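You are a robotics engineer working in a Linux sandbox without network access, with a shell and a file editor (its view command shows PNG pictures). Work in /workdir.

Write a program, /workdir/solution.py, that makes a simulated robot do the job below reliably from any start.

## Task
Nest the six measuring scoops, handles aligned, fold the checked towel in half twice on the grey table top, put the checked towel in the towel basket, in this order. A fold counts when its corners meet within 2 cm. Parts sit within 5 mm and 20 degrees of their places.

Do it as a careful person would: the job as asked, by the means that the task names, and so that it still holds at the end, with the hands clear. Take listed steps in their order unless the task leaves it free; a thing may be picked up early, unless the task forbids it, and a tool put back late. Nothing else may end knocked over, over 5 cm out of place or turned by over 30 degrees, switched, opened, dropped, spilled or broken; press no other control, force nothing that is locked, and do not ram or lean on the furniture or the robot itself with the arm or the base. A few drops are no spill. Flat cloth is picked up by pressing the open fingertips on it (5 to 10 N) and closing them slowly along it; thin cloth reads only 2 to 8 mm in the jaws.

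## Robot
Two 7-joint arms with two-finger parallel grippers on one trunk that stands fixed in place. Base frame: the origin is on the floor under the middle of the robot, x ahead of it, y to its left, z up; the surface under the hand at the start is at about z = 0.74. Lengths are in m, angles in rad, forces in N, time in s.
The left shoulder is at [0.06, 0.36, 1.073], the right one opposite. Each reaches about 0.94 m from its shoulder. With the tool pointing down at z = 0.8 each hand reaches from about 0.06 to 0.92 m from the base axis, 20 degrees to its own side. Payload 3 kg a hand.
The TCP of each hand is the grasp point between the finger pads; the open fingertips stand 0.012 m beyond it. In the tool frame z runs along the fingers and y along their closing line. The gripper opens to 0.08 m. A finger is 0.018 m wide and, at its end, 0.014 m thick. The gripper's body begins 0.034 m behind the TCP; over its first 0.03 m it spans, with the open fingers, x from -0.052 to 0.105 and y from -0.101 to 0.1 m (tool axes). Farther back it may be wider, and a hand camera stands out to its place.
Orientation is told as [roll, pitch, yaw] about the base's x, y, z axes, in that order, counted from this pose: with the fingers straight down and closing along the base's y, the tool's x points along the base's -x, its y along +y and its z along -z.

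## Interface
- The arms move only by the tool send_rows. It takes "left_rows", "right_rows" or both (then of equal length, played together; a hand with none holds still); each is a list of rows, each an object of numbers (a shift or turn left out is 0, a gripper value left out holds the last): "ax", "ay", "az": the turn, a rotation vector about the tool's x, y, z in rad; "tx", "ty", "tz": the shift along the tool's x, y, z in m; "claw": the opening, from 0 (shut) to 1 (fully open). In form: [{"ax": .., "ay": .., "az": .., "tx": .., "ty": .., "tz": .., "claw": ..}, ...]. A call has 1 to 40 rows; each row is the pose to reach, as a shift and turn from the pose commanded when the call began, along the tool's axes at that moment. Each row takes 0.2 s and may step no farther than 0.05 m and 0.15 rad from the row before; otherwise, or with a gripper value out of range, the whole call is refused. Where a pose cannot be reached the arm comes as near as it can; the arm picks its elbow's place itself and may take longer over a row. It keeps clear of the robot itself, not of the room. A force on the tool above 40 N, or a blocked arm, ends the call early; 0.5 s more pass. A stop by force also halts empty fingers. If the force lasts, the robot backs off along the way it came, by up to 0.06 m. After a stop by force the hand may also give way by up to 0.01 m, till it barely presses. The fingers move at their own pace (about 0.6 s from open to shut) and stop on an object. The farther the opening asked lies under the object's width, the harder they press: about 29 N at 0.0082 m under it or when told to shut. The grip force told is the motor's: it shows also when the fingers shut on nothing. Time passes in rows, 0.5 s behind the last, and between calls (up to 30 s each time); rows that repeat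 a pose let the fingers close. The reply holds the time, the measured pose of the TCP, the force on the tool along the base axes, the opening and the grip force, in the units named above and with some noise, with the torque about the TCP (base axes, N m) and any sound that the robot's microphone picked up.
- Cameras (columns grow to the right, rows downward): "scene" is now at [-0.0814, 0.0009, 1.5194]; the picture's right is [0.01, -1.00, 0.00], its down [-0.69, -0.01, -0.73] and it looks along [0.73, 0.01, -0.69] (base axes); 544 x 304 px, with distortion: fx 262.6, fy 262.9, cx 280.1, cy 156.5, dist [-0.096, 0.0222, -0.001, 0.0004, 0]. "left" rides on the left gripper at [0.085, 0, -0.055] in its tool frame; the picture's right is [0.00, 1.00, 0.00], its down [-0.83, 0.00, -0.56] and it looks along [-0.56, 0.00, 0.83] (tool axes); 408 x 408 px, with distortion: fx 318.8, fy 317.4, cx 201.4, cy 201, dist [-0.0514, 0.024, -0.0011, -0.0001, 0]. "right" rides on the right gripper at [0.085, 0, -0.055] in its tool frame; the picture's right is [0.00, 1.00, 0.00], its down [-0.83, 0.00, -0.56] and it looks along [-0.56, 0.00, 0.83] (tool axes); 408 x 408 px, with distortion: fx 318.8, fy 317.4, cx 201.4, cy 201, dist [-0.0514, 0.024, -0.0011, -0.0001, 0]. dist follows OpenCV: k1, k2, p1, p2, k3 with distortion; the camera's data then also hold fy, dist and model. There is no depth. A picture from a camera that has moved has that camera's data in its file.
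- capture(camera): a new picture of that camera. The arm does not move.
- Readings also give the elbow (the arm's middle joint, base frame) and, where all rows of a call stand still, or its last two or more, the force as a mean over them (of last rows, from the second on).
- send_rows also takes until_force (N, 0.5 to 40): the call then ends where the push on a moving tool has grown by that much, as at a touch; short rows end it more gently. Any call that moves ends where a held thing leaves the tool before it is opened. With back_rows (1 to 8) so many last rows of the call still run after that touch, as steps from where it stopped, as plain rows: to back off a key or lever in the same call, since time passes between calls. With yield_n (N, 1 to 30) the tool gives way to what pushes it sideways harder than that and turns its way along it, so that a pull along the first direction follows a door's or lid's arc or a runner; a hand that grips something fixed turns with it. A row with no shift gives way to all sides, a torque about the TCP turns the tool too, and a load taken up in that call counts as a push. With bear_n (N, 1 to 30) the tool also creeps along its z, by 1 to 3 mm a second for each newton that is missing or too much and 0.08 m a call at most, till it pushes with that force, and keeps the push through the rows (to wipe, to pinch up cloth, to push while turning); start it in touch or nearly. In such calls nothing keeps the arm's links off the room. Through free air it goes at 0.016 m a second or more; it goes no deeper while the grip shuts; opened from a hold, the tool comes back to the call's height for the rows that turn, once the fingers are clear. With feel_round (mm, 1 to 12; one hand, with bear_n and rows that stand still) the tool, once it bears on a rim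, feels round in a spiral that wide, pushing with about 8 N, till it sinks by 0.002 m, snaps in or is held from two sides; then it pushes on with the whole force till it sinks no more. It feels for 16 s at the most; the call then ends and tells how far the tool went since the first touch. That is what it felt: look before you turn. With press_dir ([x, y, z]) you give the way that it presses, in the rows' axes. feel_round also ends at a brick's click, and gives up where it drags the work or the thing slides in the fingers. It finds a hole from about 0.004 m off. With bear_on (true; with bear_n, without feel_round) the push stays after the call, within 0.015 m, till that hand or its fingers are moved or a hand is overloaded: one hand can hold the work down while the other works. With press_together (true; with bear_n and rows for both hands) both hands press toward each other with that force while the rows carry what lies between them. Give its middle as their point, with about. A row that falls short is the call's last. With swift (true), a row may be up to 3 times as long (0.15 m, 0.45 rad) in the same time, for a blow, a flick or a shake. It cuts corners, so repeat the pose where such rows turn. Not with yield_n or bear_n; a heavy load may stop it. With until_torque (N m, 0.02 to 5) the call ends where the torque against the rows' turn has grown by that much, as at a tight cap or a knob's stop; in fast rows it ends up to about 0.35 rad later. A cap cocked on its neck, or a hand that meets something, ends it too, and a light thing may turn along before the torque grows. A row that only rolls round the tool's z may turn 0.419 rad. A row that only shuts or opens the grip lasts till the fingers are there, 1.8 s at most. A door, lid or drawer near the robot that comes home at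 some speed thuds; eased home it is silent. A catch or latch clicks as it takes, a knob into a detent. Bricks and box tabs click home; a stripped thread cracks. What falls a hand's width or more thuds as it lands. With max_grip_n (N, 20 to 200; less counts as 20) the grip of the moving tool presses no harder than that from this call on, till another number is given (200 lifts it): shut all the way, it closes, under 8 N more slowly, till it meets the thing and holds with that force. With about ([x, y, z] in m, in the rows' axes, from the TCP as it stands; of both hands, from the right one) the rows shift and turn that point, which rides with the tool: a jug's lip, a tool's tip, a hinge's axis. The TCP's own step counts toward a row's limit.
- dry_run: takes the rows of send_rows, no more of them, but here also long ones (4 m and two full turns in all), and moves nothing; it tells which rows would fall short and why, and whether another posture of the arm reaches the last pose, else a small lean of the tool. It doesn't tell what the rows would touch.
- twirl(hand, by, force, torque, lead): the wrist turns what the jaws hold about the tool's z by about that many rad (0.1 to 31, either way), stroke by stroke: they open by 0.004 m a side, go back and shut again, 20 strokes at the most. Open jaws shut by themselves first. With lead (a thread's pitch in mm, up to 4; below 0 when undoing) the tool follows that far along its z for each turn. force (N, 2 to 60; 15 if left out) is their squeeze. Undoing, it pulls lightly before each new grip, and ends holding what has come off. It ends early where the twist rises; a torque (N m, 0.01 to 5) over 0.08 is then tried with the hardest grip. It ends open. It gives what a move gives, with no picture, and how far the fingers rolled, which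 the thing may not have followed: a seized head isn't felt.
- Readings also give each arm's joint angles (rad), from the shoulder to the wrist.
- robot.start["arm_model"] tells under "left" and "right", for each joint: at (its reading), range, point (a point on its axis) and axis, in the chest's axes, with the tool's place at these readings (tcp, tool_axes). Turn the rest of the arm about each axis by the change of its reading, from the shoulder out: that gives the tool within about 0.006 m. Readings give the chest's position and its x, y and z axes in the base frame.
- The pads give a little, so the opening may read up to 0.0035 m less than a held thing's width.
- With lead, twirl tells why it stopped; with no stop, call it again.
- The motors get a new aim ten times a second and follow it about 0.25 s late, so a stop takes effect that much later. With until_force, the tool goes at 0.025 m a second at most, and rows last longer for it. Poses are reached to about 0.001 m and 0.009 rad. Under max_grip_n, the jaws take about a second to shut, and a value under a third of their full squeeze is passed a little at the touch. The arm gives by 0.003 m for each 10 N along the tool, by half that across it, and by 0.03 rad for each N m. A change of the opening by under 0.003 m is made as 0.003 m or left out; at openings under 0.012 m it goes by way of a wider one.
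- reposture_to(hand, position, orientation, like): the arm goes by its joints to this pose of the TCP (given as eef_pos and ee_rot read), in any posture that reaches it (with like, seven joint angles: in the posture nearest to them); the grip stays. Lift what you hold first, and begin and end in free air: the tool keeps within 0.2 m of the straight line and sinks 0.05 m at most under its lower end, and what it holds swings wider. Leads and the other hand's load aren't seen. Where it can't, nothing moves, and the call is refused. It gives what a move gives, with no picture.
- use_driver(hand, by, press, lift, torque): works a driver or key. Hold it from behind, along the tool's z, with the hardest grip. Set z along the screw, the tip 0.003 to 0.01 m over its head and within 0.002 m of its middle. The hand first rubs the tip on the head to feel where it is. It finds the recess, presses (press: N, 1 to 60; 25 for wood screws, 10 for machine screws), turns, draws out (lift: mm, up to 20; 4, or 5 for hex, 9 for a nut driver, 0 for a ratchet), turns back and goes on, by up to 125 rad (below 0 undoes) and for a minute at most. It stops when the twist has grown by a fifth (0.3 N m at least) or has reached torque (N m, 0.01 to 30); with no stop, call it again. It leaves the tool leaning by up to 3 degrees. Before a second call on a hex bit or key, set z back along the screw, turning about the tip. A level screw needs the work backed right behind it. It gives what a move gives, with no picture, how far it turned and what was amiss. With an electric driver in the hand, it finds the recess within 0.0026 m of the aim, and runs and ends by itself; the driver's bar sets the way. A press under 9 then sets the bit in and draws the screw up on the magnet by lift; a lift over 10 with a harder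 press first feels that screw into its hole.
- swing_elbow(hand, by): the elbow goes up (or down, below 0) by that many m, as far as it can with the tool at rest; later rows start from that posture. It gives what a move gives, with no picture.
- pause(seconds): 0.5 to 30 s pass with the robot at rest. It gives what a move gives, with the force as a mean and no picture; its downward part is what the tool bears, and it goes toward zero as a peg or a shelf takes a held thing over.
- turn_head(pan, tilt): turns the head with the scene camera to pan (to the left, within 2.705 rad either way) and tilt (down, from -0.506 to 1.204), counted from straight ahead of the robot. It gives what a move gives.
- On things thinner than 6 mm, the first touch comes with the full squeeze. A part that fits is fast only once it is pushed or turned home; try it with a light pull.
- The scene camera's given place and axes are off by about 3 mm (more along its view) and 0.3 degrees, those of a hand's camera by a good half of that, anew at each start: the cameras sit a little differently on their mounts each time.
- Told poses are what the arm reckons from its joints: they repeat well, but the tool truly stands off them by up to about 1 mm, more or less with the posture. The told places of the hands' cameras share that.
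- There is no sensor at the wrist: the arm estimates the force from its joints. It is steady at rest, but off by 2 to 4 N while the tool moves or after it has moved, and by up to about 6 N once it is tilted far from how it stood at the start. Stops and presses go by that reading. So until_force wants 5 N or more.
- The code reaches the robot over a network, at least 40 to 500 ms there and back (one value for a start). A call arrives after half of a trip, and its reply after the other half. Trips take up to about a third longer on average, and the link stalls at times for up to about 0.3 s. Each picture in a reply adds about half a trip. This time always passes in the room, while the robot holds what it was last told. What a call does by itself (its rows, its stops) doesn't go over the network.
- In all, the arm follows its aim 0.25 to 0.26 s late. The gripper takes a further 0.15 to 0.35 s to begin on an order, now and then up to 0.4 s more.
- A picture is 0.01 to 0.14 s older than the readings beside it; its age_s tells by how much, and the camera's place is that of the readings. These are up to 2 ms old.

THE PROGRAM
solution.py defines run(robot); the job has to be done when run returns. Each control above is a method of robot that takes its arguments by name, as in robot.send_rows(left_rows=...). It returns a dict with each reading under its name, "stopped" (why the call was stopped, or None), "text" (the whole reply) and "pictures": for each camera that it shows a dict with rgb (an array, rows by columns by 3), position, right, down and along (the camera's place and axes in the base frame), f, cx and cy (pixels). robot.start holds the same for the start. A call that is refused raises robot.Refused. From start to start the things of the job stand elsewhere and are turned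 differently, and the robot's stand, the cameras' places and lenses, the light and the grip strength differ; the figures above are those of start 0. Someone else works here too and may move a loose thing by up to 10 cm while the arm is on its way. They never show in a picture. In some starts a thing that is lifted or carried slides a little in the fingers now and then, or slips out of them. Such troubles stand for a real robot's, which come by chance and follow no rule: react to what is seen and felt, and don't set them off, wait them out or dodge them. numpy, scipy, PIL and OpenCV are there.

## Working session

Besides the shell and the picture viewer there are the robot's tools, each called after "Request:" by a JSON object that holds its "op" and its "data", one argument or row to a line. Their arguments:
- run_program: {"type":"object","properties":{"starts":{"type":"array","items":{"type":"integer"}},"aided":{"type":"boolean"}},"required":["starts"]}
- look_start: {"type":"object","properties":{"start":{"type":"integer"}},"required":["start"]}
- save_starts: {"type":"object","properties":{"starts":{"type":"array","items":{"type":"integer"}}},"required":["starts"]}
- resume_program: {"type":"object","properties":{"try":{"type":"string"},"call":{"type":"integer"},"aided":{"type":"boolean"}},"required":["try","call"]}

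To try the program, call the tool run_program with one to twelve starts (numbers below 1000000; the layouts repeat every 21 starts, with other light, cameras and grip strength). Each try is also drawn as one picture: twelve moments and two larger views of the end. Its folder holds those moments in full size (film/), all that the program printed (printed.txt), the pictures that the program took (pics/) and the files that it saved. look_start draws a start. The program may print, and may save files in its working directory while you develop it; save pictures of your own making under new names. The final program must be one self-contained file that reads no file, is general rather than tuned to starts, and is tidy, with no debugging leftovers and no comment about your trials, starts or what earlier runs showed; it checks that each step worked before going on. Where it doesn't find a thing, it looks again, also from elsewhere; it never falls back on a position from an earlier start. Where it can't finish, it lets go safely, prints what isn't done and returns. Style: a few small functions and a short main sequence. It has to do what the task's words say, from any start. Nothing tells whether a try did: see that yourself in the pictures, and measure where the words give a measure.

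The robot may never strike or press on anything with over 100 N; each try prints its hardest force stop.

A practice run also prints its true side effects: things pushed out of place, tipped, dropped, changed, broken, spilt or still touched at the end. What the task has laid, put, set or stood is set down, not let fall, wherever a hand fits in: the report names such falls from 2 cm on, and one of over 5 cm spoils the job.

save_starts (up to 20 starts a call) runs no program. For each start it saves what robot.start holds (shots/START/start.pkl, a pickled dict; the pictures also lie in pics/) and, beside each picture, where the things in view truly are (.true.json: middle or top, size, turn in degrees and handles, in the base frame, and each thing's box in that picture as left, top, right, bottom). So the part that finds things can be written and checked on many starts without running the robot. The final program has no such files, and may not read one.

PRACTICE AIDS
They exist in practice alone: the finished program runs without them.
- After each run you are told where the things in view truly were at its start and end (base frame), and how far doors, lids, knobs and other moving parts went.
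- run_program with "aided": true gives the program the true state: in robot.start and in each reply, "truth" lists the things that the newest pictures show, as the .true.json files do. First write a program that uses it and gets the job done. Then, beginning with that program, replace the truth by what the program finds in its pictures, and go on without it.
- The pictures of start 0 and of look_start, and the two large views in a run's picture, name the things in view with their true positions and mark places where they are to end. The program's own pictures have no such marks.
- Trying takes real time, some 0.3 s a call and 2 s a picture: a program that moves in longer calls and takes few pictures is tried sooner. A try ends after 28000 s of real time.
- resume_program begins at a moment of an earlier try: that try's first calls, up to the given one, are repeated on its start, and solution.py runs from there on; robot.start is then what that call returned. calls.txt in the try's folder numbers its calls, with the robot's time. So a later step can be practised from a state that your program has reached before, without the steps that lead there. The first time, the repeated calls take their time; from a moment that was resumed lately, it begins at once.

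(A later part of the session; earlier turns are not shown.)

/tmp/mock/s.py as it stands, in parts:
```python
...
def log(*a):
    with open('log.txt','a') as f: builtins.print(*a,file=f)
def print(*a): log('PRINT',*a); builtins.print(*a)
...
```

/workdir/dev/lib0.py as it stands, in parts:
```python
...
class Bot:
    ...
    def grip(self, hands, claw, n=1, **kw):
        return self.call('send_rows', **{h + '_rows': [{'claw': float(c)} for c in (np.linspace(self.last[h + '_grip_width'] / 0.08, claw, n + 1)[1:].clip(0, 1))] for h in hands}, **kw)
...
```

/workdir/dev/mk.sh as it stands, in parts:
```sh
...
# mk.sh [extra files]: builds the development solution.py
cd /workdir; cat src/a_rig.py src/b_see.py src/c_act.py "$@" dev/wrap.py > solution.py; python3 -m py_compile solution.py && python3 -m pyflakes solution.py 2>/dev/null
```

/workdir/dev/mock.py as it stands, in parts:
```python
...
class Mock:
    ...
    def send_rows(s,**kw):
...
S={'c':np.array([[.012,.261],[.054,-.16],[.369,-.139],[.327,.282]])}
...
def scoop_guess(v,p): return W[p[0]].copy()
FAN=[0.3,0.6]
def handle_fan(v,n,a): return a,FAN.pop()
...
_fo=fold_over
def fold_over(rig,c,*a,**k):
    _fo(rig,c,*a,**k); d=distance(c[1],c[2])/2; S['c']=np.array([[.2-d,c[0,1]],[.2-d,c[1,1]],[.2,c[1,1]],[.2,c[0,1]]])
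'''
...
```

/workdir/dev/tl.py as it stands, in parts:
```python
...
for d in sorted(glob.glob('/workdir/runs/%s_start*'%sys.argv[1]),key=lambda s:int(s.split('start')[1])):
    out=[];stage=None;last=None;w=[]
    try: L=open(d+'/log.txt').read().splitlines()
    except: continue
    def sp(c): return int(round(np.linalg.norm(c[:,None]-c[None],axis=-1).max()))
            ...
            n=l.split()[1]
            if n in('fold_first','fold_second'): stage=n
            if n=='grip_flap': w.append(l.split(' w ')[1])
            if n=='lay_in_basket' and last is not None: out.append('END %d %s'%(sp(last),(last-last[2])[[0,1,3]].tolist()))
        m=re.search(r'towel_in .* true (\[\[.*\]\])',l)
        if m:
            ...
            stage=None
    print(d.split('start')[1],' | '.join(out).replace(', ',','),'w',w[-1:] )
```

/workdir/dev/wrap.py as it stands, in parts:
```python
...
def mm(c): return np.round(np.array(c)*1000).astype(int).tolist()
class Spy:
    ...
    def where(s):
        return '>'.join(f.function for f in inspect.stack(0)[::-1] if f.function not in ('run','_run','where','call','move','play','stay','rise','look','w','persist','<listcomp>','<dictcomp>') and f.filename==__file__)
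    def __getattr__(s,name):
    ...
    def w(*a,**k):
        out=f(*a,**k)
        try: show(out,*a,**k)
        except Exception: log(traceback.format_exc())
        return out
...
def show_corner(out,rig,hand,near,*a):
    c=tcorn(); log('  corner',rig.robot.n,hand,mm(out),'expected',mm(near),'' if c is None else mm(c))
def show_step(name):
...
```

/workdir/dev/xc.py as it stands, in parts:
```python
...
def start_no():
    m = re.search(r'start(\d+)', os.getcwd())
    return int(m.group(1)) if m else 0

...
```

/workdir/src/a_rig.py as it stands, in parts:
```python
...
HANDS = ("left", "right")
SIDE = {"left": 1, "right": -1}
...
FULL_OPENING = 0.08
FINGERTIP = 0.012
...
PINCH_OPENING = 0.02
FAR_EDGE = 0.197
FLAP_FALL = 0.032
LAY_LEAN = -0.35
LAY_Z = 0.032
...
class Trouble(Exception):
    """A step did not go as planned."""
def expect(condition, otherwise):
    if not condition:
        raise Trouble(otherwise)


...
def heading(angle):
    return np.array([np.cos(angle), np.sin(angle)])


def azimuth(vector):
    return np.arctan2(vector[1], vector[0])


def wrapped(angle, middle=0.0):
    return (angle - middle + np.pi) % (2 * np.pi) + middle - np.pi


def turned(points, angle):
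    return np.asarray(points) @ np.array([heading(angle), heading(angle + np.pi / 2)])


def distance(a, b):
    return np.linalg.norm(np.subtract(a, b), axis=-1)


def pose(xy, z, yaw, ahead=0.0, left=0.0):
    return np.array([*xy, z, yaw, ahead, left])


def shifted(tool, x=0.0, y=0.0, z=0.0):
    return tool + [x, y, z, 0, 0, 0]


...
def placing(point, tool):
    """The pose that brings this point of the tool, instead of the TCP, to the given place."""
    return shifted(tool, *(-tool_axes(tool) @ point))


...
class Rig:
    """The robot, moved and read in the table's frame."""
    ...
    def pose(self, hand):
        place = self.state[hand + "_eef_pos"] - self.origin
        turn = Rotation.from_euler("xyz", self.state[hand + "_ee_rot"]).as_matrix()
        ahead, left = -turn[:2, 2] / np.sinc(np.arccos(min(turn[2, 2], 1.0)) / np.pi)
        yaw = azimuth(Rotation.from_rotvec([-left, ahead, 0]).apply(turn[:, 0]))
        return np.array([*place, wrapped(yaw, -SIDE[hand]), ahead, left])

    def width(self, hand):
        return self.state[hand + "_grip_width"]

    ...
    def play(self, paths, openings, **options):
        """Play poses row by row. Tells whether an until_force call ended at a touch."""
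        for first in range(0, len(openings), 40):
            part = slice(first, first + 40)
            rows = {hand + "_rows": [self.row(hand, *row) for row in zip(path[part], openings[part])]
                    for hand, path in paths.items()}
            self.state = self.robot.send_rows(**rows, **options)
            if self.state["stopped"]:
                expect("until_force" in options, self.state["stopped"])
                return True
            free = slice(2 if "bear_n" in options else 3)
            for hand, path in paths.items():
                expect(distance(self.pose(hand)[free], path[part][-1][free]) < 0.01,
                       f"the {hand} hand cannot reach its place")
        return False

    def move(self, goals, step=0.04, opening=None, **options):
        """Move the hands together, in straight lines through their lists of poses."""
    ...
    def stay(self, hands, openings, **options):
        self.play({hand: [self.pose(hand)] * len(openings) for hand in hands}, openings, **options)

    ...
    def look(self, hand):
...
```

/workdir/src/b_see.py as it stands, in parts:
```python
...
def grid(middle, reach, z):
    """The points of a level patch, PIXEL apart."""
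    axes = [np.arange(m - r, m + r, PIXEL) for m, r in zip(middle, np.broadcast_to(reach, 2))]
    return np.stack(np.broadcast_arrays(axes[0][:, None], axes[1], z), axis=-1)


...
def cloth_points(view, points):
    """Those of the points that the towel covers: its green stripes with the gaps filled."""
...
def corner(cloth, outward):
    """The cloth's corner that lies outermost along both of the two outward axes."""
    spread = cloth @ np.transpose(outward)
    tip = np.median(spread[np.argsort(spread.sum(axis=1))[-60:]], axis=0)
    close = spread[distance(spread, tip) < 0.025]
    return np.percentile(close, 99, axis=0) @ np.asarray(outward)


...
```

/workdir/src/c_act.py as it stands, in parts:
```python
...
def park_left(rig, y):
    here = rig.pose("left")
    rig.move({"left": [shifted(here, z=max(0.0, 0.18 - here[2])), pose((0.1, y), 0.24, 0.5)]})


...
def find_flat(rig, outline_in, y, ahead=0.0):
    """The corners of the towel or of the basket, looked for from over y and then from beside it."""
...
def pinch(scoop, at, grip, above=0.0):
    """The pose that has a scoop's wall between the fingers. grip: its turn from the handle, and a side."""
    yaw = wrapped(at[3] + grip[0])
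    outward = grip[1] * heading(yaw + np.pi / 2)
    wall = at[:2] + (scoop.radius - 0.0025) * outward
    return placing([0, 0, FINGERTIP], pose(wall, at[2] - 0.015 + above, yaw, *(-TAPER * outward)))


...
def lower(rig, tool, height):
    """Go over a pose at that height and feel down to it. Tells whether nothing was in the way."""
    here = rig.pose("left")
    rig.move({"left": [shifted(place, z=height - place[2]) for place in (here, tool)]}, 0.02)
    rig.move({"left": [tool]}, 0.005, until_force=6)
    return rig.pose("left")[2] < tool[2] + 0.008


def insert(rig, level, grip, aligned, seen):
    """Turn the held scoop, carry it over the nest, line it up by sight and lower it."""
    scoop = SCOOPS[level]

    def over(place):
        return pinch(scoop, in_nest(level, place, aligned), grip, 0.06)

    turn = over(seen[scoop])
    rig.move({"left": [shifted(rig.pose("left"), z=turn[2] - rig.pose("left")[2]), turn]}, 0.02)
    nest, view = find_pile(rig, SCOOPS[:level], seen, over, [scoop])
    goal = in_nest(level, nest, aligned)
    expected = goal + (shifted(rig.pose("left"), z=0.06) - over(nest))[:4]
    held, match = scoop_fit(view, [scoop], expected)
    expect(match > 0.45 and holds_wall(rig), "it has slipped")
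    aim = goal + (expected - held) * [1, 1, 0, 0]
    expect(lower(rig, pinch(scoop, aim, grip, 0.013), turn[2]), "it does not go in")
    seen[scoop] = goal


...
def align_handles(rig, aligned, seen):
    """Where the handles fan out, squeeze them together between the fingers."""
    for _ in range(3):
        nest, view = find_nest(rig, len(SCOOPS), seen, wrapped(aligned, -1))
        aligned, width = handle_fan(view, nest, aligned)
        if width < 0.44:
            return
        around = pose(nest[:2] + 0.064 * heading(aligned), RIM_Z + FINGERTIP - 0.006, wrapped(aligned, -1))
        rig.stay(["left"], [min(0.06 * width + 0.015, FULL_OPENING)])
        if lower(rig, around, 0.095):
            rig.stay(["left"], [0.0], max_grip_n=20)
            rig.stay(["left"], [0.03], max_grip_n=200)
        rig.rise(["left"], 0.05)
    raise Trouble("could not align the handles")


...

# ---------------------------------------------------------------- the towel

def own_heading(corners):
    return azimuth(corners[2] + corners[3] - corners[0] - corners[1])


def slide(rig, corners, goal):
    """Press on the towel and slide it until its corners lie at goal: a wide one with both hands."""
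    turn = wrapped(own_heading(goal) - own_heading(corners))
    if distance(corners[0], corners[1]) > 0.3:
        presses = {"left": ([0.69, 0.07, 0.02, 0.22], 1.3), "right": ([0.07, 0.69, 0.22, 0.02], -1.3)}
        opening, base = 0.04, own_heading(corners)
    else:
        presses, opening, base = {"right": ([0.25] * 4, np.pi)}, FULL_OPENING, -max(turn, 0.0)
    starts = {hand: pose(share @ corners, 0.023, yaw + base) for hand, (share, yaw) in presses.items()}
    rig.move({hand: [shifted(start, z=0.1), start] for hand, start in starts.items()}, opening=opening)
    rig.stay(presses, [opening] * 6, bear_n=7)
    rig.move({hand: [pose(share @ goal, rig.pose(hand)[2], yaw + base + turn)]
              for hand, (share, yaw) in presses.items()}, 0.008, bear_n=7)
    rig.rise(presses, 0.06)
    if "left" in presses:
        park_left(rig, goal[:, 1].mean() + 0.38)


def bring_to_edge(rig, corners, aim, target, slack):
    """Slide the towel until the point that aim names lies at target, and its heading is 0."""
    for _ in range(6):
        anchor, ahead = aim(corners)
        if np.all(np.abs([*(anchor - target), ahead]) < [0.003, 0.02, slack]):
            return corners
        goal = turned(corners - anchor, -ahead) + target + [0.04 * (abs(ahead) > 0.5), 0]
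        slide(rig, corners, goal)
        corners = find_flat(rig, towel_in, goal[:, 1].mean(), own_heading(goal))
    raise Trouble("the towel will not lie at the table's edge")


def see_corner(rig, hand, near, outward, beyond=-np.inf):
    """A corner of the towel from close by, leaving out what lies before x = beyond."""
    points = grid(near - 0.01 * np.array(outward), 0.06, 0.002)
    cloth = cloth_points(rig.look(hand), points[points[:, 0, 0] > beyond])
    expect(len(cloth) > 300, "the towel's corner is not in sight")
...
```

View /tmp/b.png

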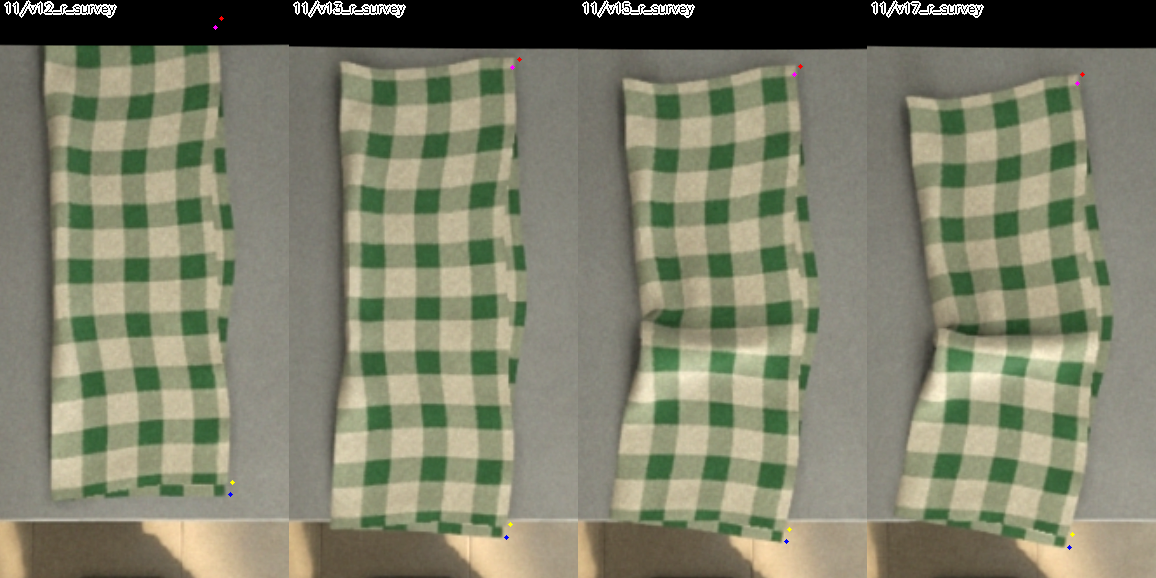

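```bash
cd /workdir; for d in runs/032_start*; do echo -n "${d#*start} "; grep -E 'NESTED True 5' $d/log.txt | head -1 | sed 's/.*True 5//; s/, /,/g' | tr '\n' ' '; grep -m1 ' fan' $d/log.txt; done; grep -h 'fit.*insert' runs/032_start*/log.txt | python3 -c "
import sys,re,numpy as np,collections
D=collections.defaultdict(list)
for l in sys.stdin:
    m=re.search(r'insert (\w+) \[.*?(\d+)\] .* err (\[.*\])',l)
    if m: D[m.group(1),int(m.group(2))>90].append(eval(m.group(3)))
for k,v in D.items(): print(k,len(v),np.mean(v,0).round(1),np.std(v,0).round(1))"
```

```text
62  [(1,-2,4,5),(2,-2,8,6),(1,0,11,9),(0,-2,15,8),(-1,-1,19,4)]   fan [1.65 0.41]
64  [(2,-1,4,2),(4,-1,8,3),(5,-2,11,1),(6,-1,15,8),(4,-1,19,-10)]   fan [1.47 0.56]
65  [(1,1,4,-1),(0,0,8,3),(1,0,11,1),(2,-1,15,-5),(1,-1,19,-2)]   fan [1.54 0.44]
67  [(1,-1,4,-1),(3,0,8,0),(5,-2,11,-9),(3,-2,15,-5),(3,-1,19,-2)]   fan [1.42 0.46]
68  [(-1,-3,4,0),(-1,0,8,1),(1,-2,11,0),(0,-1,15,1),(-1,-1,19,-1)]   fan [1.55 0.3 ]
69  [(0,1,4,0),(-1,1,8,1),(0,-2,11,0),(-1,0,15,3),(0,0,19,5)]   fan [1.61 0.37]
70  [(0,0,4,-4),(3,0,8,-1),(5,-1,11,-5),(3,-1,15,-4),(1,0,19,3)]   fan [1.52 0.48]
71  [(1,2,4,-2),(4,1,8,-1),(3,0,11,-1),(2,0,15,-2),(0,-2,19,-2)]   fan [1.54 0.28]
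72  [(0,-2,4,2),(-1,0,8,3),(-3,-1,11,3),(0,-1,15,2),(0,-2,19,-5)]   fan [1.57 0.48]
73  [(0,0,4,2),(1,0,8,4),(3,-1,11,5),(4,0,15,8),(4,0,19,1)]   fan [1.58 0.41]
74  [(0,3,4,-3),(0,1,8,-3),(-1,0,11,-8),(0,-1,15,-6),(1,1,19,0)]   fan [1.51 0.4 ]
75  [(2,-2,4,1),(3,-2,8,3),(6,0,11,-1),(3,-1,15,10),(1,-1,19,5)]   fan [1.56 0.51]
('teal', False) 60 [ 0.4  0.  -1.3] [1.5 1.9 1.7]
('orange', True) 12 [ 0.2  0.  -1.5] [1.7 1.5 1.8]
('yellow', True) 12 [ 0.2 -0.2 -1.2] [1.8 1.4 1.7]
('purple', True) 12 [-0.5  2.  -2.4] [1.7 2.1 2. ]
('red', True) 12 [ 0.2  0.7 -1.7] [1.5 2.5 1.7]
('blue', True) 12 [-0.1  2.  -1.8] [1.4 2.  2. ]
```

```bash
cd /workdir; cat > /tmp/t.py <<'EOF'
import glob,re,pickle,numpy as np,collections
D=collections.defaultdict(list)
for d in sorted(glob.glob('/workdir/runs/03[12]_start*')):
    L=open(d+'/log.txt').read().splitlines()
    N={}
    for l in L:
        m=re.match(r'  NESTED True (\d) (.*)',l)
        if m: N[int(m.group(1))]=eval(m.group(2))
    A=[l for l in open(d+'/arm.txt') if 'insert>lower' in l]
    nest=[eval(re.search(r'teal (\[.*?\])',l).group(1)) for l in L if 'is_nested teal' in l]
    P=[eval(re.search(r'(\[.*?\])',l).group(1)) for l in A]; P=[p for p in P if p[2]<0.83]
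    if len(P)!=5 or len(N)!=5 or any(len(N[k])!=k for k in N): continue
    for k in range(1,6):
        c=np.array(N[k][k-1][:2])-(np.array(N[k][k-2][:2]) if k>1 else 0)
        u=(np.array(P[k-1][:2])-[0.5125,0])*1000-nest[-1][:2]; u/=np.linalg.norm(u)
        D[k].append([*u,np.array(N[k][k-1][:2])@u,c@u,*N[k][k-1][:2]])
for k,v in D.items(): print(k,len(v),'side',np.mean(v,0)[:2].round(1),'abs along, rel along, x, y',np.mean(v,0)[2:].round(1),np.std(v,0)[2:].round(1))
EOF
python3 /tmp/t.py
```

```text
Traceback (most recent call last):
  File "/tmp/t.py", line 15, in <module>
    u=(np.array(P[k-1][:2])-[0.5125,0])*1000-nest[-1][:2]; u/=np.linalg.norm(u)
                                             ~~~~^^^^
IndexError: list index out of range
```

```bash
cd /workdir; sed -i "s/if 'is_nested teal' in l/if 'insert teal' in l/" /tmp/t.py; python3 /tmp/t.py
```

```text
1 21 side [ 0. -1.] abs along, rel along, x, y [-1.5 -1.5  0.1  1.5] [1.4 1.4 0.7 1.4]
2 21 side [-0. -1.] abs along, rel along, x, y [ 0.2  0.2 -0.2 -0.2] [1.2 1.5 0.9 1.2]
3 21 side [1. 0.] abs along, rel along, x, y [0.8 0.1 0.7 0.4] [1.7 1.3 1.7 1.9]
4 21 side [1. 0.] abs along, rel along, x, y [ 1.  -0.6  0.9 -0. ] [1.9 1.5 1.9 1.2]
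5 21 side [ 1. -0.] abs along, rel along, x, y [ 0.9 -0.5  0.8  0. ] [1.6 1.1 1.7 1.3]
```

```bash
cd /workdir; for s in 64 75 67; do grep -E 'NESTED True' runs/032_start$s/log.txt | sed 's/, /,/g'; done; grep 'insert>lower' runs/032_start64/arm.txt | cut -d' ' -f1,4-13 | sed -n '2~2p'
```

```text
  NESTED True 1 [(0,3,4,1)]
  NESTED True 2 [(0,-1,4,1),(0,0,8,1)]
  NESTED True 3 [(2,-1,4,2),(4,-1,8,3),(3,-2,11,1)]
  NESTED True 4 [(2,-1,4,2),(4,-1,8,3),(5,-2,11,1),(4,-1,15,9)]
  NESTED True 5 [(2,-1,4,2),(4,-1,8,3),(5,-2,11,1),(6,-1,15,8),(4,-1,19,-10)]
  NESTED True 1 [(0,4,4,1)]
  NESTED True 2 [(0,-1,4,1),(0,-1,8,3)]
  NESTED True 3 [(2,-2,4,1),(3,-2,8,3),(4,-1,11,0)]
  NESTED True 4 [(2,-2,4,1),(3,-2,8,3),(6,0,11,-1),(3,0,15,11)]
  NESTED True 5 [(2,-2,4,1),(3,-2,8,3),(6,0,11,-1),(3,-1,15,10),(1,-1,19,5)]
  NESTED True 1 [(-1,-1,4,-1)]
  NESTED True 2 [(-1,-1,4,-1),(1,0,8,-1)]
  NESTED True 3 [(1,-1,4,-1),(3,0,8,0),(2,-2,11,-9)]
  NESTED True 4 [(1,-1,4,-1),(3,0,8,0),(5,-2,11,-9),(2,-2,15,-5)]
  NESTED True 5 [(1,-1,4,-1),(3,0,8,0),(5,-2,11,-9),(3,-2,15,-5),(3,-1,19,-2)]
17 [0.626, 0.175, 0.808] [0.05, 0.0, 0.0] 0.0036 [-1.3, 0.8, -0.4]
33 [0.626, 0.176, 0.811] [0.05, -0.01, 0.0] 0.0036 [-0.4, 0.4, -0.6]
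49 [0.653, 0.204, 0.815] [0.05, -0.0, 1.58] 0.0038 [-2.7, -0.9, 1.3]
65 [0.647, 0.206, 0.818] [0.05, 0.0, 1.57] 0.004 [-0.9, 0.7, 1.2]
81 [0.641, 0.206, 0.823] [0.05, 0.0, 1.58] 0.0049 [0.2, 0.1, -0.6]
```

```bash
cd /workdir; cp -r src /tmp/src_before_towel2; python3 - <<'EOF'
p='src/c_act.py'; s=open(p).read()
a=s.index('# ---------------------------------------------------------------- the towel')
s=s[:a]+'''# ---------------------------------------------------------------- the towel

class Towel:
    """Where the towel's corners lie, and the y of the lane beside the basket in which it is folded."""

    def __init__(self, rig):
        park_left(rig, 0.3)
        self.rig, self.corners = rig, find_flat(rig, towel_in, -0.05)
        middle = self.corners[:, 1].mean()
        basket = find_flat(rig, basket_in, middle - 0.38)
        self.lane = np.clip(basket[:, 1].max() + 0.267, middle - 0.035, middle + 0.035)

    def find(self):
        park_left(self.rig, self.lane + 0.38)
        self.corners = find_flat(self.rig, towel_in, self.corners[:, 1].mean(), own_heading(self.corners))
        return self.corners

    def has_size(self, folds):
        """Whether it had, when last seen, the size that so many folds leave."""
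        sides = np.sort(distance(self.corners, np.roll(self.corners, 1, axis=0)))
        return np.all(np.abs(sides - np.repeat(TOWEL_SIDES[folds], 2)) < 0.025)


def own_heading(corners):
    return azimuth(corners[2] + corners[3] - corners[0] - corners[1])


def slide(rig, corners, goal):
    """Press on the towel and slide it to goal: a wide one with both hands, a long one by its front."""
    turn = wrapped(own_heading(goal) - own_heading(corners))
    opening, yaw = FULL_OPENING, np.pi - max(turn, 0.0)
    if distance(corners[0], corners[1]) > 0.3:
        opening, yaw = 0.04, own_heading(corners)
        presses = {"left": ([0.69, 0.07, 0.02, 0.22], yaw + 1.3), "right": ([0.07, 0.69, 0.22, 0.02], yaw - 1.3)}
    elif distance(corners[1], corners[2]) > 0.3 and abs(turn) < 0.2:
        presses = {"right": ([0.41, 0.41, 0.09, 0.09], yaw)}
    else:
        presses = {"right": ([0.25] * 4, yaw)}
    starts = {hand: pose(share @ corners, 0.023, yaw) for hand, (share, yaw) in presses.items()}
    rig.move({hand: [shifted(start, z=0.1), start] for hand, start in starts.items()}, opening=opening)
    rig.stay(presses, [opening] * 6, bear_n=7)
    rig.move({hand: [pose(share @ goal, rig.pose(hand)[2], yaw + turn)]
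              for hand, (share, yaw) in presses.items()}, 0.008, bear_n=7)
    rig.rise(presses, 0.06)


def bring_to_edge(rig, towel, aim, target, slack):
    """Slide the towel until aim tells of a point at target and a turn of 0. slack: in x and in turn."""
    for _ in range(6):
        anchor, turn = aim(towel.corners)
        if np.all(np.abs([*(anchor - target), turn]) < [slack[0], 0.02, slack[1]]):
            return towel.corners
        start = towel.corners
        towel.corners = turned(start - anchor, -turn) + target + [0.04 * (abs(turn) > 0.5), 0]
        slide(rig, start, towel.corners)
        towel.find()
    raise Trouble("it will not lie at the table's edge")


def see_corner(rig, hand, near, outward, beyond=-np.inf):
    """A corner of the towel from close by, leaving out what lies before x = beyond."""
    points = grid(near - 0.01 * np.array(outward), 0.065, 0.002)
    cloth = cloth_points(rig.look(hand), points[points[:, 0, 0] > beyond])
    found = corner(cloth, np.diag(outward)) if len(cloth) > 300 else None
    return found if found is not None and distance(found, near) < 0.05 else None


def holds_cloth(rig, hand):
    return 0.0009 < rig.width(hand) < 0.012


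def check_cloth(rig, hands):
    for hand in hands:
        expect(holds_cloth(rig, hand), f"it is not in the {hand} hand")


def grip_flap(rig, flaps):
    """Take what sticks out over the table's edge by its faces: one finger rises under it."""
    def finger_at(flap, x, z, opening=FULL_OPENING):
        return placing([0, np.sign(flap[3]) * opening / 2, FINGERTIP], pose((x, flap[1]), z, *flap[3:]))

    def paths(flap):
        low = max(0.007 - FULL_OPENING * np.sin(flap[4]), -0.03)
        under, edge = max(flap[0] + 0.005, -0.012), -0.004 - 0.008 * abs(np.cos(flap[3]))
        behind = flap[0] - 0.011
        arc = ((0.1, 0.22), (0.23, 0.43), (0.39, 0.62), (0.57, 0.78), (0.78, 0.91), (1.0, 1.0))
        return ([finger_at(flap, behind, 0.03)],
                [finger_at(flap, behind, low), finger_at(flap, under, low)],
                [finger_at(flap, under + a * (edge - under), low + b * (0.004 - low)) for a, b in arc],
                [finger_at(flap, edge, 0.004, max(opening + 0.005, 0.012)) for opening in closing])

    closing = [*np.arange(0.075, 0.014, -0.005), 0.0, 0.0, 0.0, 0.0]
    approach, dive, rise, shut = (dict(zip(flaps, stage)) for stage in zip(*map(paths, flaps.values())))
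    rig.move(approach, opening=FULL_OPENING)
    rig.move(dive, 0.015)
    rig.play(rise, [FULL_OPENING] * 6)
    rig.play(shut, closing)
    check_cloth(rig, flaps)
    rig.rise(flaps, 0.025)


def take_near_edge(rig, corners, flaps, watched):
    """Look at the near corners and grip the flaps. Gives how far they lay to the left."""
    rig.move({hand: [pose((0.008, flap[1]), 0.13, flap[3], 0.0, flap[5])] for hand, flap in flaps.items()},
             opening=FULL_OPENING)
    found = [see_corner(rig, hand, corners[k], (-1, SIDE[hand])) for hand, k in watched.items()]
    expect(all(place is not None for place in found), "it has been moved")
    off = np.mean(found - corners[list(watched.values())], axis=0)
    expect(np.linalg.norm(off) < 0.015, "it has been moved")
    grip_flap(rig, {hand: shifted(flap, y=off[1]) for hand, flap in flaps.items()})
    return off[1]


def fingertips(flaps, x, aside, z, lean=0.0):
    """The poses that hold the flaps taut, with the fingertips at x (one for both, or each its own)."""
    return {hand: placing([0, 0, FINGERTIP], pose((own_x, flap[1] + aside + SIDE[hand] * 0.0015),
                                                  z, flap[3], lean, flap[5]))
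            for (hand, flap), own_x in zip(flaps.items(), np.broadcast_to(x, 2))}


def carry(rig, flaps, step, *stops):
    rig.move({hand: [fingertips(flaps, *stop)[hand] for stop in stops] for hand in flaps}, step)
    check_cloth(rig, flaps)


def withdraw(rig, hands):
    rig.rise(hands, 0.05)
    rig.move({hand: [shifted(rig.pose(hand), -0.06 * (rig.pose(hand)[0] > 0.1), SIDE[hand] * 0.03, 0.09)]
              for hand in hands})


def fold_over(rig, towel, flaps, watched, fold):
    """Lay the near edge on the far one. watched names the near corner that a hand's camera follows."""
    corners = towel.corners
    off = take_near_edge(rig, corners, flaps, watched)
    far = {hand: np.array([fold.far_x, corners[3 - k, 1] + off]) for hand, k in watched.items()}

    def landing():
        xs, ys = np.transpose(list(far.values()))
        return xs - fold.fall, ys.mean() - corners[list(watched.values()), 1].mean() + fold.skew

    x, aside = landing()
    radius = distance(corners[1], corners[2]) / 2 - 0.032
    carry(rig, flaps, 0.02, (fold.draw_x, off, fold.draw_z))
    carry(rig, flaps, 0.015, *((x - back * radius, aside, up * radius) for back, up in FOLD_ARC),
          (x - 0.05, aside, 0.47 * radius))
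    for hand, place in far.items():
        found = see_corner(rig, hand, place, (1, SIDE[hand]), x.min() - 0.03)
        far[hand] = place if found is None else found
    x, aside = landing()
    carry(rig, flaps, 0.008, (x - 0.045, aside, 0.45 * radius), (x - 0.018, aside, LAY_Z + 0.11 * radius, LAY_LEAN),
          (x, aside, LAY_Z, LAY_LEAN))
    openings = np.arange(0.012, 0.05, 0.006)
    rig.play({hand: [fingertips(flaps, x + opening / 2, aside, LAY_Z, LAY_LEAN)[hand] for opening in openings]
              for hand in flaps}, openings)
    towel.corners = np.roll(corners, -1, axis=0)
    withdraw(rig, flaps)


def fold_first(rig, towel):
    def aim(corners):
        return corners[:2].mean(axis=0), azimuth(corners[0] - corners[1]) - np.pi / 2

    expect(distance(*towel.corners[1:3]) > 0.25 < distance(*towel.corners[:2]), "it does not lie open")
    corners = bring_to_edge(rig, towel, aim, (-0.013, towel.lane), (0.003, 0.012))
    flaps = {"left": pose(corners[0] - [0, 0.015], 0, 1.5, 0.36),
             "right": pose(corners[1] + [0, 0.015], 0, -1.5, 0.36)}
    fold_over(rig, towel, flaps, {"left": 0, "right": 1}, FIRST_FOLD)


def fold_second(rig, towel):
    def aim(corners):
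        return corners[:2].mean(axis=0), azimuth(corners[2] - corners[1])

    expect(distance(*towel.corners[1:3]) > 0.35, "it no longer lies as a strip")
    middle = np.clip(0.0, towel.lane - 0.08, towel.lane + 0.06)
    corners = bring_to_edge(rig, towel, aim, (-0.016, middle), (0.004, 0.05))
    flaps = {"left": pose((corners[0, 0], corners[1, 1] + 0.137), 0, -np.pi / 2, 0.36, -0.15),
             "right": pose(corners[1] + [0, 0.017], 0, np.pi / 2, 0.36, 0.15)}
    fold_over(rig, towel, flaps, {"right": 1}, SECOND_FOLD)


def is_folded_once(rig, towel):
    towel.find()
    return towel.has_size(1)


def is_folded_twice(rig, towel):
    towel.find()
    return towel.has_size(2)


def lay_in_basket(rig, towel):
    """Lift the folded towel by its four corners and lay it along the basket's diagonal."""
    slant = -0.4

    def aim(corners):
        return corners[1], wrapped(azimuth(corners[3] - corners[1]) - slant)

    expect(towel.has_size(2) and towel.corners[:, 1].mean() > towel.lane - 0.2, "it has left the top")
    corners = bring_to_edge(rig, towel, aim, (-0.032, towel.lane + 0.06), (0.006, 0.1))
    basket = find_flat(rig, basket_in, towel.lane - 0.39)
    rig.move({"right": [pose((0.008, corners[1, 1]), 0.2, np.pi / 2 + slant)]})
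    grip_flap(rig, {"right": pose(corners[1] - [0, 0.013], 0, np.pi / 2 + slant, *(0.9 * heading(slant)))})
    length = distance(corners[1], corners[3]) - 0.028
    rig.move({"right": [pose(corners[1] + 0.06 * heading(slant), length + 0.07, np.pi / 2 + slant)]}, 0.02)
    check_cloth(rig, ["right"])
    angle = own_heading(basket) - 0.645
    end, along = basket.mean(axis=0) - 0.085 * heading(angle), heading(angle)

    def at(back, z, lean=0.2 * along):
        return pose(end + back * along, z, np.pi / 2 + angle, *lean)

    rig.move({"right": [at(length - 0.02, length + 0.07, (0.2, 0))]}, 0.02)
    rig.stay(["right"], [None] * 4)
    check_cloth(rig, ["right"])
    rig.move({"right": [at(length - 0.02, length, (0.2, 0)), at(0.42 * length + 0.02, 0.62 * length),
                        at(0.02, 0.074), at(0.0, 0.03)]}, 0.015)
    rig.move({"right": [at(-0.015, 0.03)]}, 0.003, opening=0.044)
    towel.corners = basket
    rig.move({"right": [at(-0.015, 0.08)]}, 0.008)


def is_in_basket(rig, towel):
    basket = np.float32(find_flat(rig, basket_in, towel.lane - 0.39))
    return all(cv2.pointPolygonTest(basket, place.tolist(), False) > 0 for place in towel.find())


def put_towel_away(rig):
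    towel = Towel(rig)
    persist(rig, "fold the towel once", fold_first, is_folded_once, towel)
    persist(rig, "fold the towel again", fold_second, is_folded_twice, towel)
    persist(rig, "lay the towel in its basket", lay_in_basket, is_in_basket, towel)


# ---------------------------------------------------------------- the job

def let_go(rig):
    """Lower what the shut hands still hold onto the top, open them and lift them clear."""
    shut = {hand: rig.pose(hand) for hand in HANDS if rig.width(hand) < 0.012}
    if not shut:
        return
    try:
        if any(holds_cloth(rig, hand) and tool[2] > 0.04 for hand, tool in shut.items()):
            rig.move({hand: [pose((max(tool[0], 0.08), tool[1]), z, tool[3], 0.0, tool[5]) for z in (tool[2], 0.065)]
                      for hand, tool in shut.items()}, 0.02)
    finally:
        rig.stay(shut, [0.05])
    withdraw(rig, shut)


def persist(rig, task, attempt, has_worked, *arguments):
    """Attempt a task until it is seen to have worked."""
    for _ in range(4):
        try:
            attempt(rig, *arguments)
        except Trouble as trouble:
            print(f"Trying to {task}: {trouble}.")
            let_go(rig)
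        if has_worked(rig, *arguments):
            return
    raise Trouble(f"could not {task}")


def succeeds(rig, task, step):
    try:
        step(rig)
        return True
    except Trouble as trouble:
        print(f"Not done: {task} ({trouble}).")
        return False


def run(robot):
    rig = Rig(robot)
    if succeeds(rig, "the whole job", find_table):
        succeeds(rig, "nesting the scoops", nest_scoops)
        succeeds(rig, "folding the towel and putting it in its basket", put_towel_away)
'''
s=s.replace('''    here = rig.pose("left")
    rig.move({"left": [shifted(here, z=max(0.0, 0.18 - here[2])), pose((0.1, y), 0.24, 0.5)]})
''','''    here, parked = rig.pose("left"), pose((0.1, y), 0.24, 0.5)
    if distance(here, parked) > 0.03:
        rig.move({"left": [shifted(here, z=max(0.0, 0.18 - here[2])), parked]})
''')
s=s.replace("if width < 0.44:","if width < 0.62:")
s=s.replace('''    aim = goal + (expected - held) * [1, 1, 0, 0]
    expect(lower(rig, pinch(scoop, aim, grip, 0.013), turn[2]), "it does not go in")
''','''    aim = goal + (expected - held) * [1, 1, 0, 0]
    aim[:2] -= AIM_OFF * grip[1] * heading(aligned + grip[0] + np.pi / 2)
    expect(lower(rig, pinch(scoop, aim, grip, RELEASE_GAP), turn[2]), "it does not go in")
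''')
open(p,'w').write(s)
p='src/a_rig.py'; s=open(p).read()
s=s.replace('''FAR_EDGE = 0.197
FLAP_FALL = 0.032
''','''RELEASE_GAP = 0.013
AIM_OFF = 0.0

TOWEL_SIDES = {1: (0.156, 0.423), 2: (0.16, 0.211)}
Fold = namedtuple("Fold", "draw_x draw_z far_x fall skew")
FIRST_FOLD = Fold(-0.074, 0.058, 0.193, 0.036, 0.007)
SECOND_FOLD = Fold(-0.148, 0.11, 0.206, 0.029, -0.002)
FOLD_ARC = ((1.45, 0.85), (1.05, 0.93), (0.55, 0.74))
''')
s=s.replace('''            self.state = self.robot.send_rows(**rows, **options)
''','''            try:
                self.state = self.robot.send_rows(**rows, **options)
            except self.robot.Refused as refusal:
                raise Trouble(refusal) from None
''')
open(p,'w').write(s)
p='dev/wrap.py'; s=open(p).read()
s=s.replace("log('  corner',rig.robot.n,hand,mm(out),","log('  corner',rig.robot.n,hand,out if out is None else mm(out),")
s=s.replace("if n=='lay_in_basket'","")
s=s.replace("'w','persist',","'w','persist','succeeds','put_towel_away','find','__init__',")
open(p,'w').write(s)
p='dev/tl.py'; s=open(p).read()
s=s.replace("            if n=='lay_in_basket' and last is not None: out.append('END %d %s'%(sp(last),(last-last[2])[[0,1,3]].tolist()))\n","")
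s=s.replace("if n in('fold_first','fold_second')","if n in('fold_first','fold_second','lay_in_basket')")
s=s.replace("            stage=None\n","            if stage=='lay_in_basket': out.append('END %d %s'%(sp(c),(c-c[2])[[0,1,3]].tolist()))\n            stage=None\n")
s=s.replace("    for l in L:\n","    for l in L:\n        if l.startswith('PRINT'): out.append(l[6:90])\n")
s=s.replace(",'w',w[-1:] )",")")
open(p,'w').write(s)
p='dev/mock.py'; s=open(p).read()
s=s.replace('''def fold_over(rig,c,*a,**k):
    _fo(rig,c,*a,**k); d=''','''def fold_over(rig,t,*a,**k):
    c=t.corners; _fo(rig,t,*a,**k); d=''')
s=s.replace("FAN=[0.3,0.6]","FAN=[0.3,0.7]\n_li=lay_in_basket\ndef lay_in_basket(*a): _li(*a); S['c']=np.array([[.1,-.26],[.1,-.42],[.31,-.42],[.31,-.26]])")
open(p,'w').write(s)
EOF
cat > dev/x5.py <<'EOF'

_run0 = run
def run(robot):
    global RELEASE_GAP, AIM_OFF
    RELEASE_GAP, AIM_OFF = [(0.0165, 0.0), (0.013, 0.002), (0.0165, 0.002)][start_no() % 3]
    _run0(robot)
EOF
dev/mk.sh dev/xc.py dev/x5.py; python3 dev/mock.py; grep -v fit /tmp/mock/log.txt | tail -12 | cut -c1-150
```

```text
ok 152 calls 351.0000000000001 s
DONE fold_second call 152 t=270  w 0.048000000000000015 0.048000000000000015
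  flat 28 t=278 towel_in [[-12, -79], [200, -79], [200, 79], [-12, 79]] [158, 212, 158, 212] 
  flat 29 t=295 towel_in [[214, 162], [8, 112], [45, -41], [252, 9]] [158, 212, 158, 212] 
  flat 30 t=306 towel_in [[174, 162], [-32, 112], [5, -41], [212, 9]] [158, 212, 158, 212] 
  flat 31 t=308 basket_in [[70, -215], [70, -465], [350, -465], [350, -215]] [280, 250, 280, 250] 
  widths [0.002]
DONE grip_flap call 175 t=324  w 0.048000000000000015 0.002
  widths [0.002]
  widths [0.002]
DONE lay_in_basket call 181 t=345  w 0.048000000000000015 0.044
  flat 32 t=350 basket_in [[70, -215], [70, -465], [350, -465], [350, -215]] [280, 250, 280, 250] 
  flat 33 t=351 towel_in [[100, -260], [100, -420], [310, -420], [310, -260]] [210, 160, 210, 160] 
```

```bash
cd /workdir && ls && wc -l src/*.py solution.py && cat src/a_rig.py
```

```text
__pycache__
dev
pics
runs
shots
solution.py
src
start0
  179 src/a_rig.py
  182 src/b_see.py
  470 src/c_act.py
  937 solution.py
 1768 total
"""Nest the six measuring scoops, fold the checked towel twice and lay it in its basket.

Places are told in the table's frame: the origin lies on the top's front edge, x runs into the
table, y to the left and z up. A pose is [x, y, z, yaw, ahead, left]: the TCP, its turn about the
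upright, and how far the fingers lean toward +x and +y. The four corners of a rectangle are listed
near left, near right, far right, far left.
"""
from collections import namedtuple

import cv2
import numpy as np
from scipy import ndimage, optimize
from scipy.spatial.transform import Rotation

HANDS = ("left", "right")
SIDE = {"left": 1, "right": -1}
TABLE_Z = 0.74
FULL_OPENING = 0.08
FINGERTIP = 0.012
CAMERA = np.array([0.085, 0.0, -0.055])
FINGERS_DOWN = np.diag([-1.0, 1.0, -1.0])
PIXEL = 0.001

Scoop = namedtuple("Scoop", "name hues chroma radius handle_end")
SCOOPS = [
    Scoop("teal", (150, 195), 0.08, 0.044, 0.089),
    Scoop("orange", (9, 33), 0.12, 0.039, 0.087),
    Scoop("yellow", (36, 65), 0.12, 0.0335, 0.0845),
    Scoop("purple", (250, 310), 0.045, 0.0285, 0.0825),
    Scoop("red", (-20, 9), 0.10, 0.023, 0.080),
    Scoop("blue", (200, 240), 0.055, 0.018, 0.078),
]
HANDLE_WIDTH = 0.0175
CUP_HEIGHT = 0.05
CUP_POINTS = 90
TAPER = 0.05
RIM_Z = 0.0535
NEST_STEP = 0.0037
PINCH_OPENING = 0.02
RELEASE_GAP = 0.013
AIM_OFF = 0.0

TOWEL_SIDES = {1: (0.156, 0.423), 2: (0.16, 0.211)}
Fold = namedtuple("Fold", "draw_x draw_z far_x fall skew")
FIRST_FOLD = Fold(-0.074, 0.058, 0.193, 0.036, 0.007)
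SECOND_FOLD = Fold(-0.148, 0.11, 0.206, 0.029, -0.002)
FOLD_ARC = ((1.45, 0.85), (1.05, 0.93), (0.55, 0.74))
LAY_LEAN = -0.35
LAY_Z = 0.032
BASKET_RIM_Z = 0.04


class Trouble(Exception):
    """A step did not go as planned."""


def expect(condition, otherwise):
    if not condition:
        raise Trouble(otherwise)


# ---------------------------------------------------------------- geometry

def heading(angle):
    return np.array([np.cos(angle), np.sin(angle)])


def azimuth(vector):
    return np.arctan2(vector[1], vector[0])


def wrapped(angle, middle=0.0):
    return (angle - middle + np.pi) % (2 * np.pi) + middle - np.pi


def turned(points, angle):
    return np.asarray(points) @ np.array([heading(angle), heading(angle + np.pi / 2)])


def distance(a, b):
    return np.linalg.norm(np.subtract(a, b), axis=-1)


def pose(xy, z, yaw, ahead=0.0, left=0.0):
    return np.array([*xy, z, yaw, ahead, left])


def shifted(tool, x=0.0, y=0.0, z=0.0):
    return tool + [x, y, z, 0, 0, 0]


def tool_axes(tool):
    rotation = Rotation.from_rotvec([tool[5], -tool[4], 0]) * Rotation.from_euler("z", tool[3])
    return rotation.as_matrix() @ FINGERS_DOWN


def placing(point, tool):
    """The pose that brings this point of the tool, instead of the TCP, to the given place."""
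    return shifted(tool, *(-tool_axes(tool) @ point))


def overhead(xy, height, yaw, lean):
    """The pose that holds the hand's camera over a place, leaning it toward straight down."""
    return placing(CAMERA, pose(xy, height, yaw, *(-lean * heading(yaw))))


# ---------------------------------------------------------------- the robot

class Rig:
    """The robot, moved and read in the table's frame."""

    def __init__(self, robot):
        self.robot, self.state = robot, robot.start
        self.origin = np.array([0.0, 0.0, TABLE_Z])
        self.grey = {}

    def pose(self, hand):
        place = self.state[hand + "_eef_pos"] - self.origin
        turn = Rotation.from_euler("xyz", self.state[hand + "_ee_rot"]).as_matrix()
        ahead, left = -turn[:2, 2] / np.sinc(np.arccos(min(turn[2, 2], 1.0)) / np.pi)
        yaw = azimuth(Rotation.from_rotvec([-left, ahead, 0]).apply(turn[:, 0]))
        return np.array([*place, wrapped(yaw, -SIDE[hand]), ahead, left])

    def width(self, hand):
        return self.state[hand + "_grip_width"]

    def row(self, hand, tool, opening):
        now = self.pose(hand)
        back = tool_axes(now).T
        turn = Rotation.from_matrix(back @ tool_axes(tool)).as_rotvec()
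        row = dict(zip(("tx", "ty", "tz", "ax", "ay", "az"), [*back @ (tool - now)[:3], *turn]))
        if opening is not None:
            row["claw"] = opening / FULL_OPENING
        return {key: float(value) for key, value in row.items()}

    def play(self, paths, openings, **options):
        """Play poses row by row. Tells whether an until_force call ended at a touch."""
        for first in range(0, len(openings), 40):
            part = slice(first, first + 40)
            rows = {hand + "_rows": [self.row(hand, *row) for row in zip(path[part], openings[part])]
                    for hand, path in paths.items()}
            try:
                self.state = self.robot.send_rows(**rows, **options)
            except self.robot.Refused as refusal:
                raise Trouble(refusal) from None
            if self.state["stopped"]:
                expect("until_force" in options, self.state["stopped"])
                return True
            free = slice(2 if "bear_n" in options else 3)
            for hand, path in paths.items():
                expect(distance(self.pose(hand)[free], path[part][-1][free]) < 0.01,
                       f"the {hand} hand cannot reach its place")
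        return False

    def move(self, goals, step=0.04, opening=None, **options):
        """Move the hands together, in straight lines through their lists of poses."""
        stops = np.array([[self.pose(hand), *poses] for hand, poses in goals.items()])
        legs = []
        for start, end in zip(stops.swapaxes(0, 1), stops.swapaxes(0, 1)[1:]):
            rows = max(distance(start[:, :3], end[:, :3]).max() / step,
                       distance(start[:, 3:], end[:, 3:]).max() / 0.13)
            legs.extend(np.linspace(start, end, int(rows) + 2)[1:])
        paths = dict(zip(goals, np.swapaxes(legs, 0, 1)))
        return self.play(paths, [opening] * len(legs), **options)

    def stay(self, hands, openings, **options):
        self.play({hand: [self.pose(hand)] * len(openings) for hand in hands}, openings, **options)

    def rise(self, hands, by, **options):
        self.move({hand: [shifted(self.pose(hand), z=by)] for hand in hands}, 0.02, **options)

    def look(self, hand):
        view = View(self.robot.capture(camera=hand)["pictures"][hand], self.origin)
        if hand not in self.grey:
            self.grey[hand] = view.table_grey()
        view.rgb /= self.grey[hand]
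        return view
```

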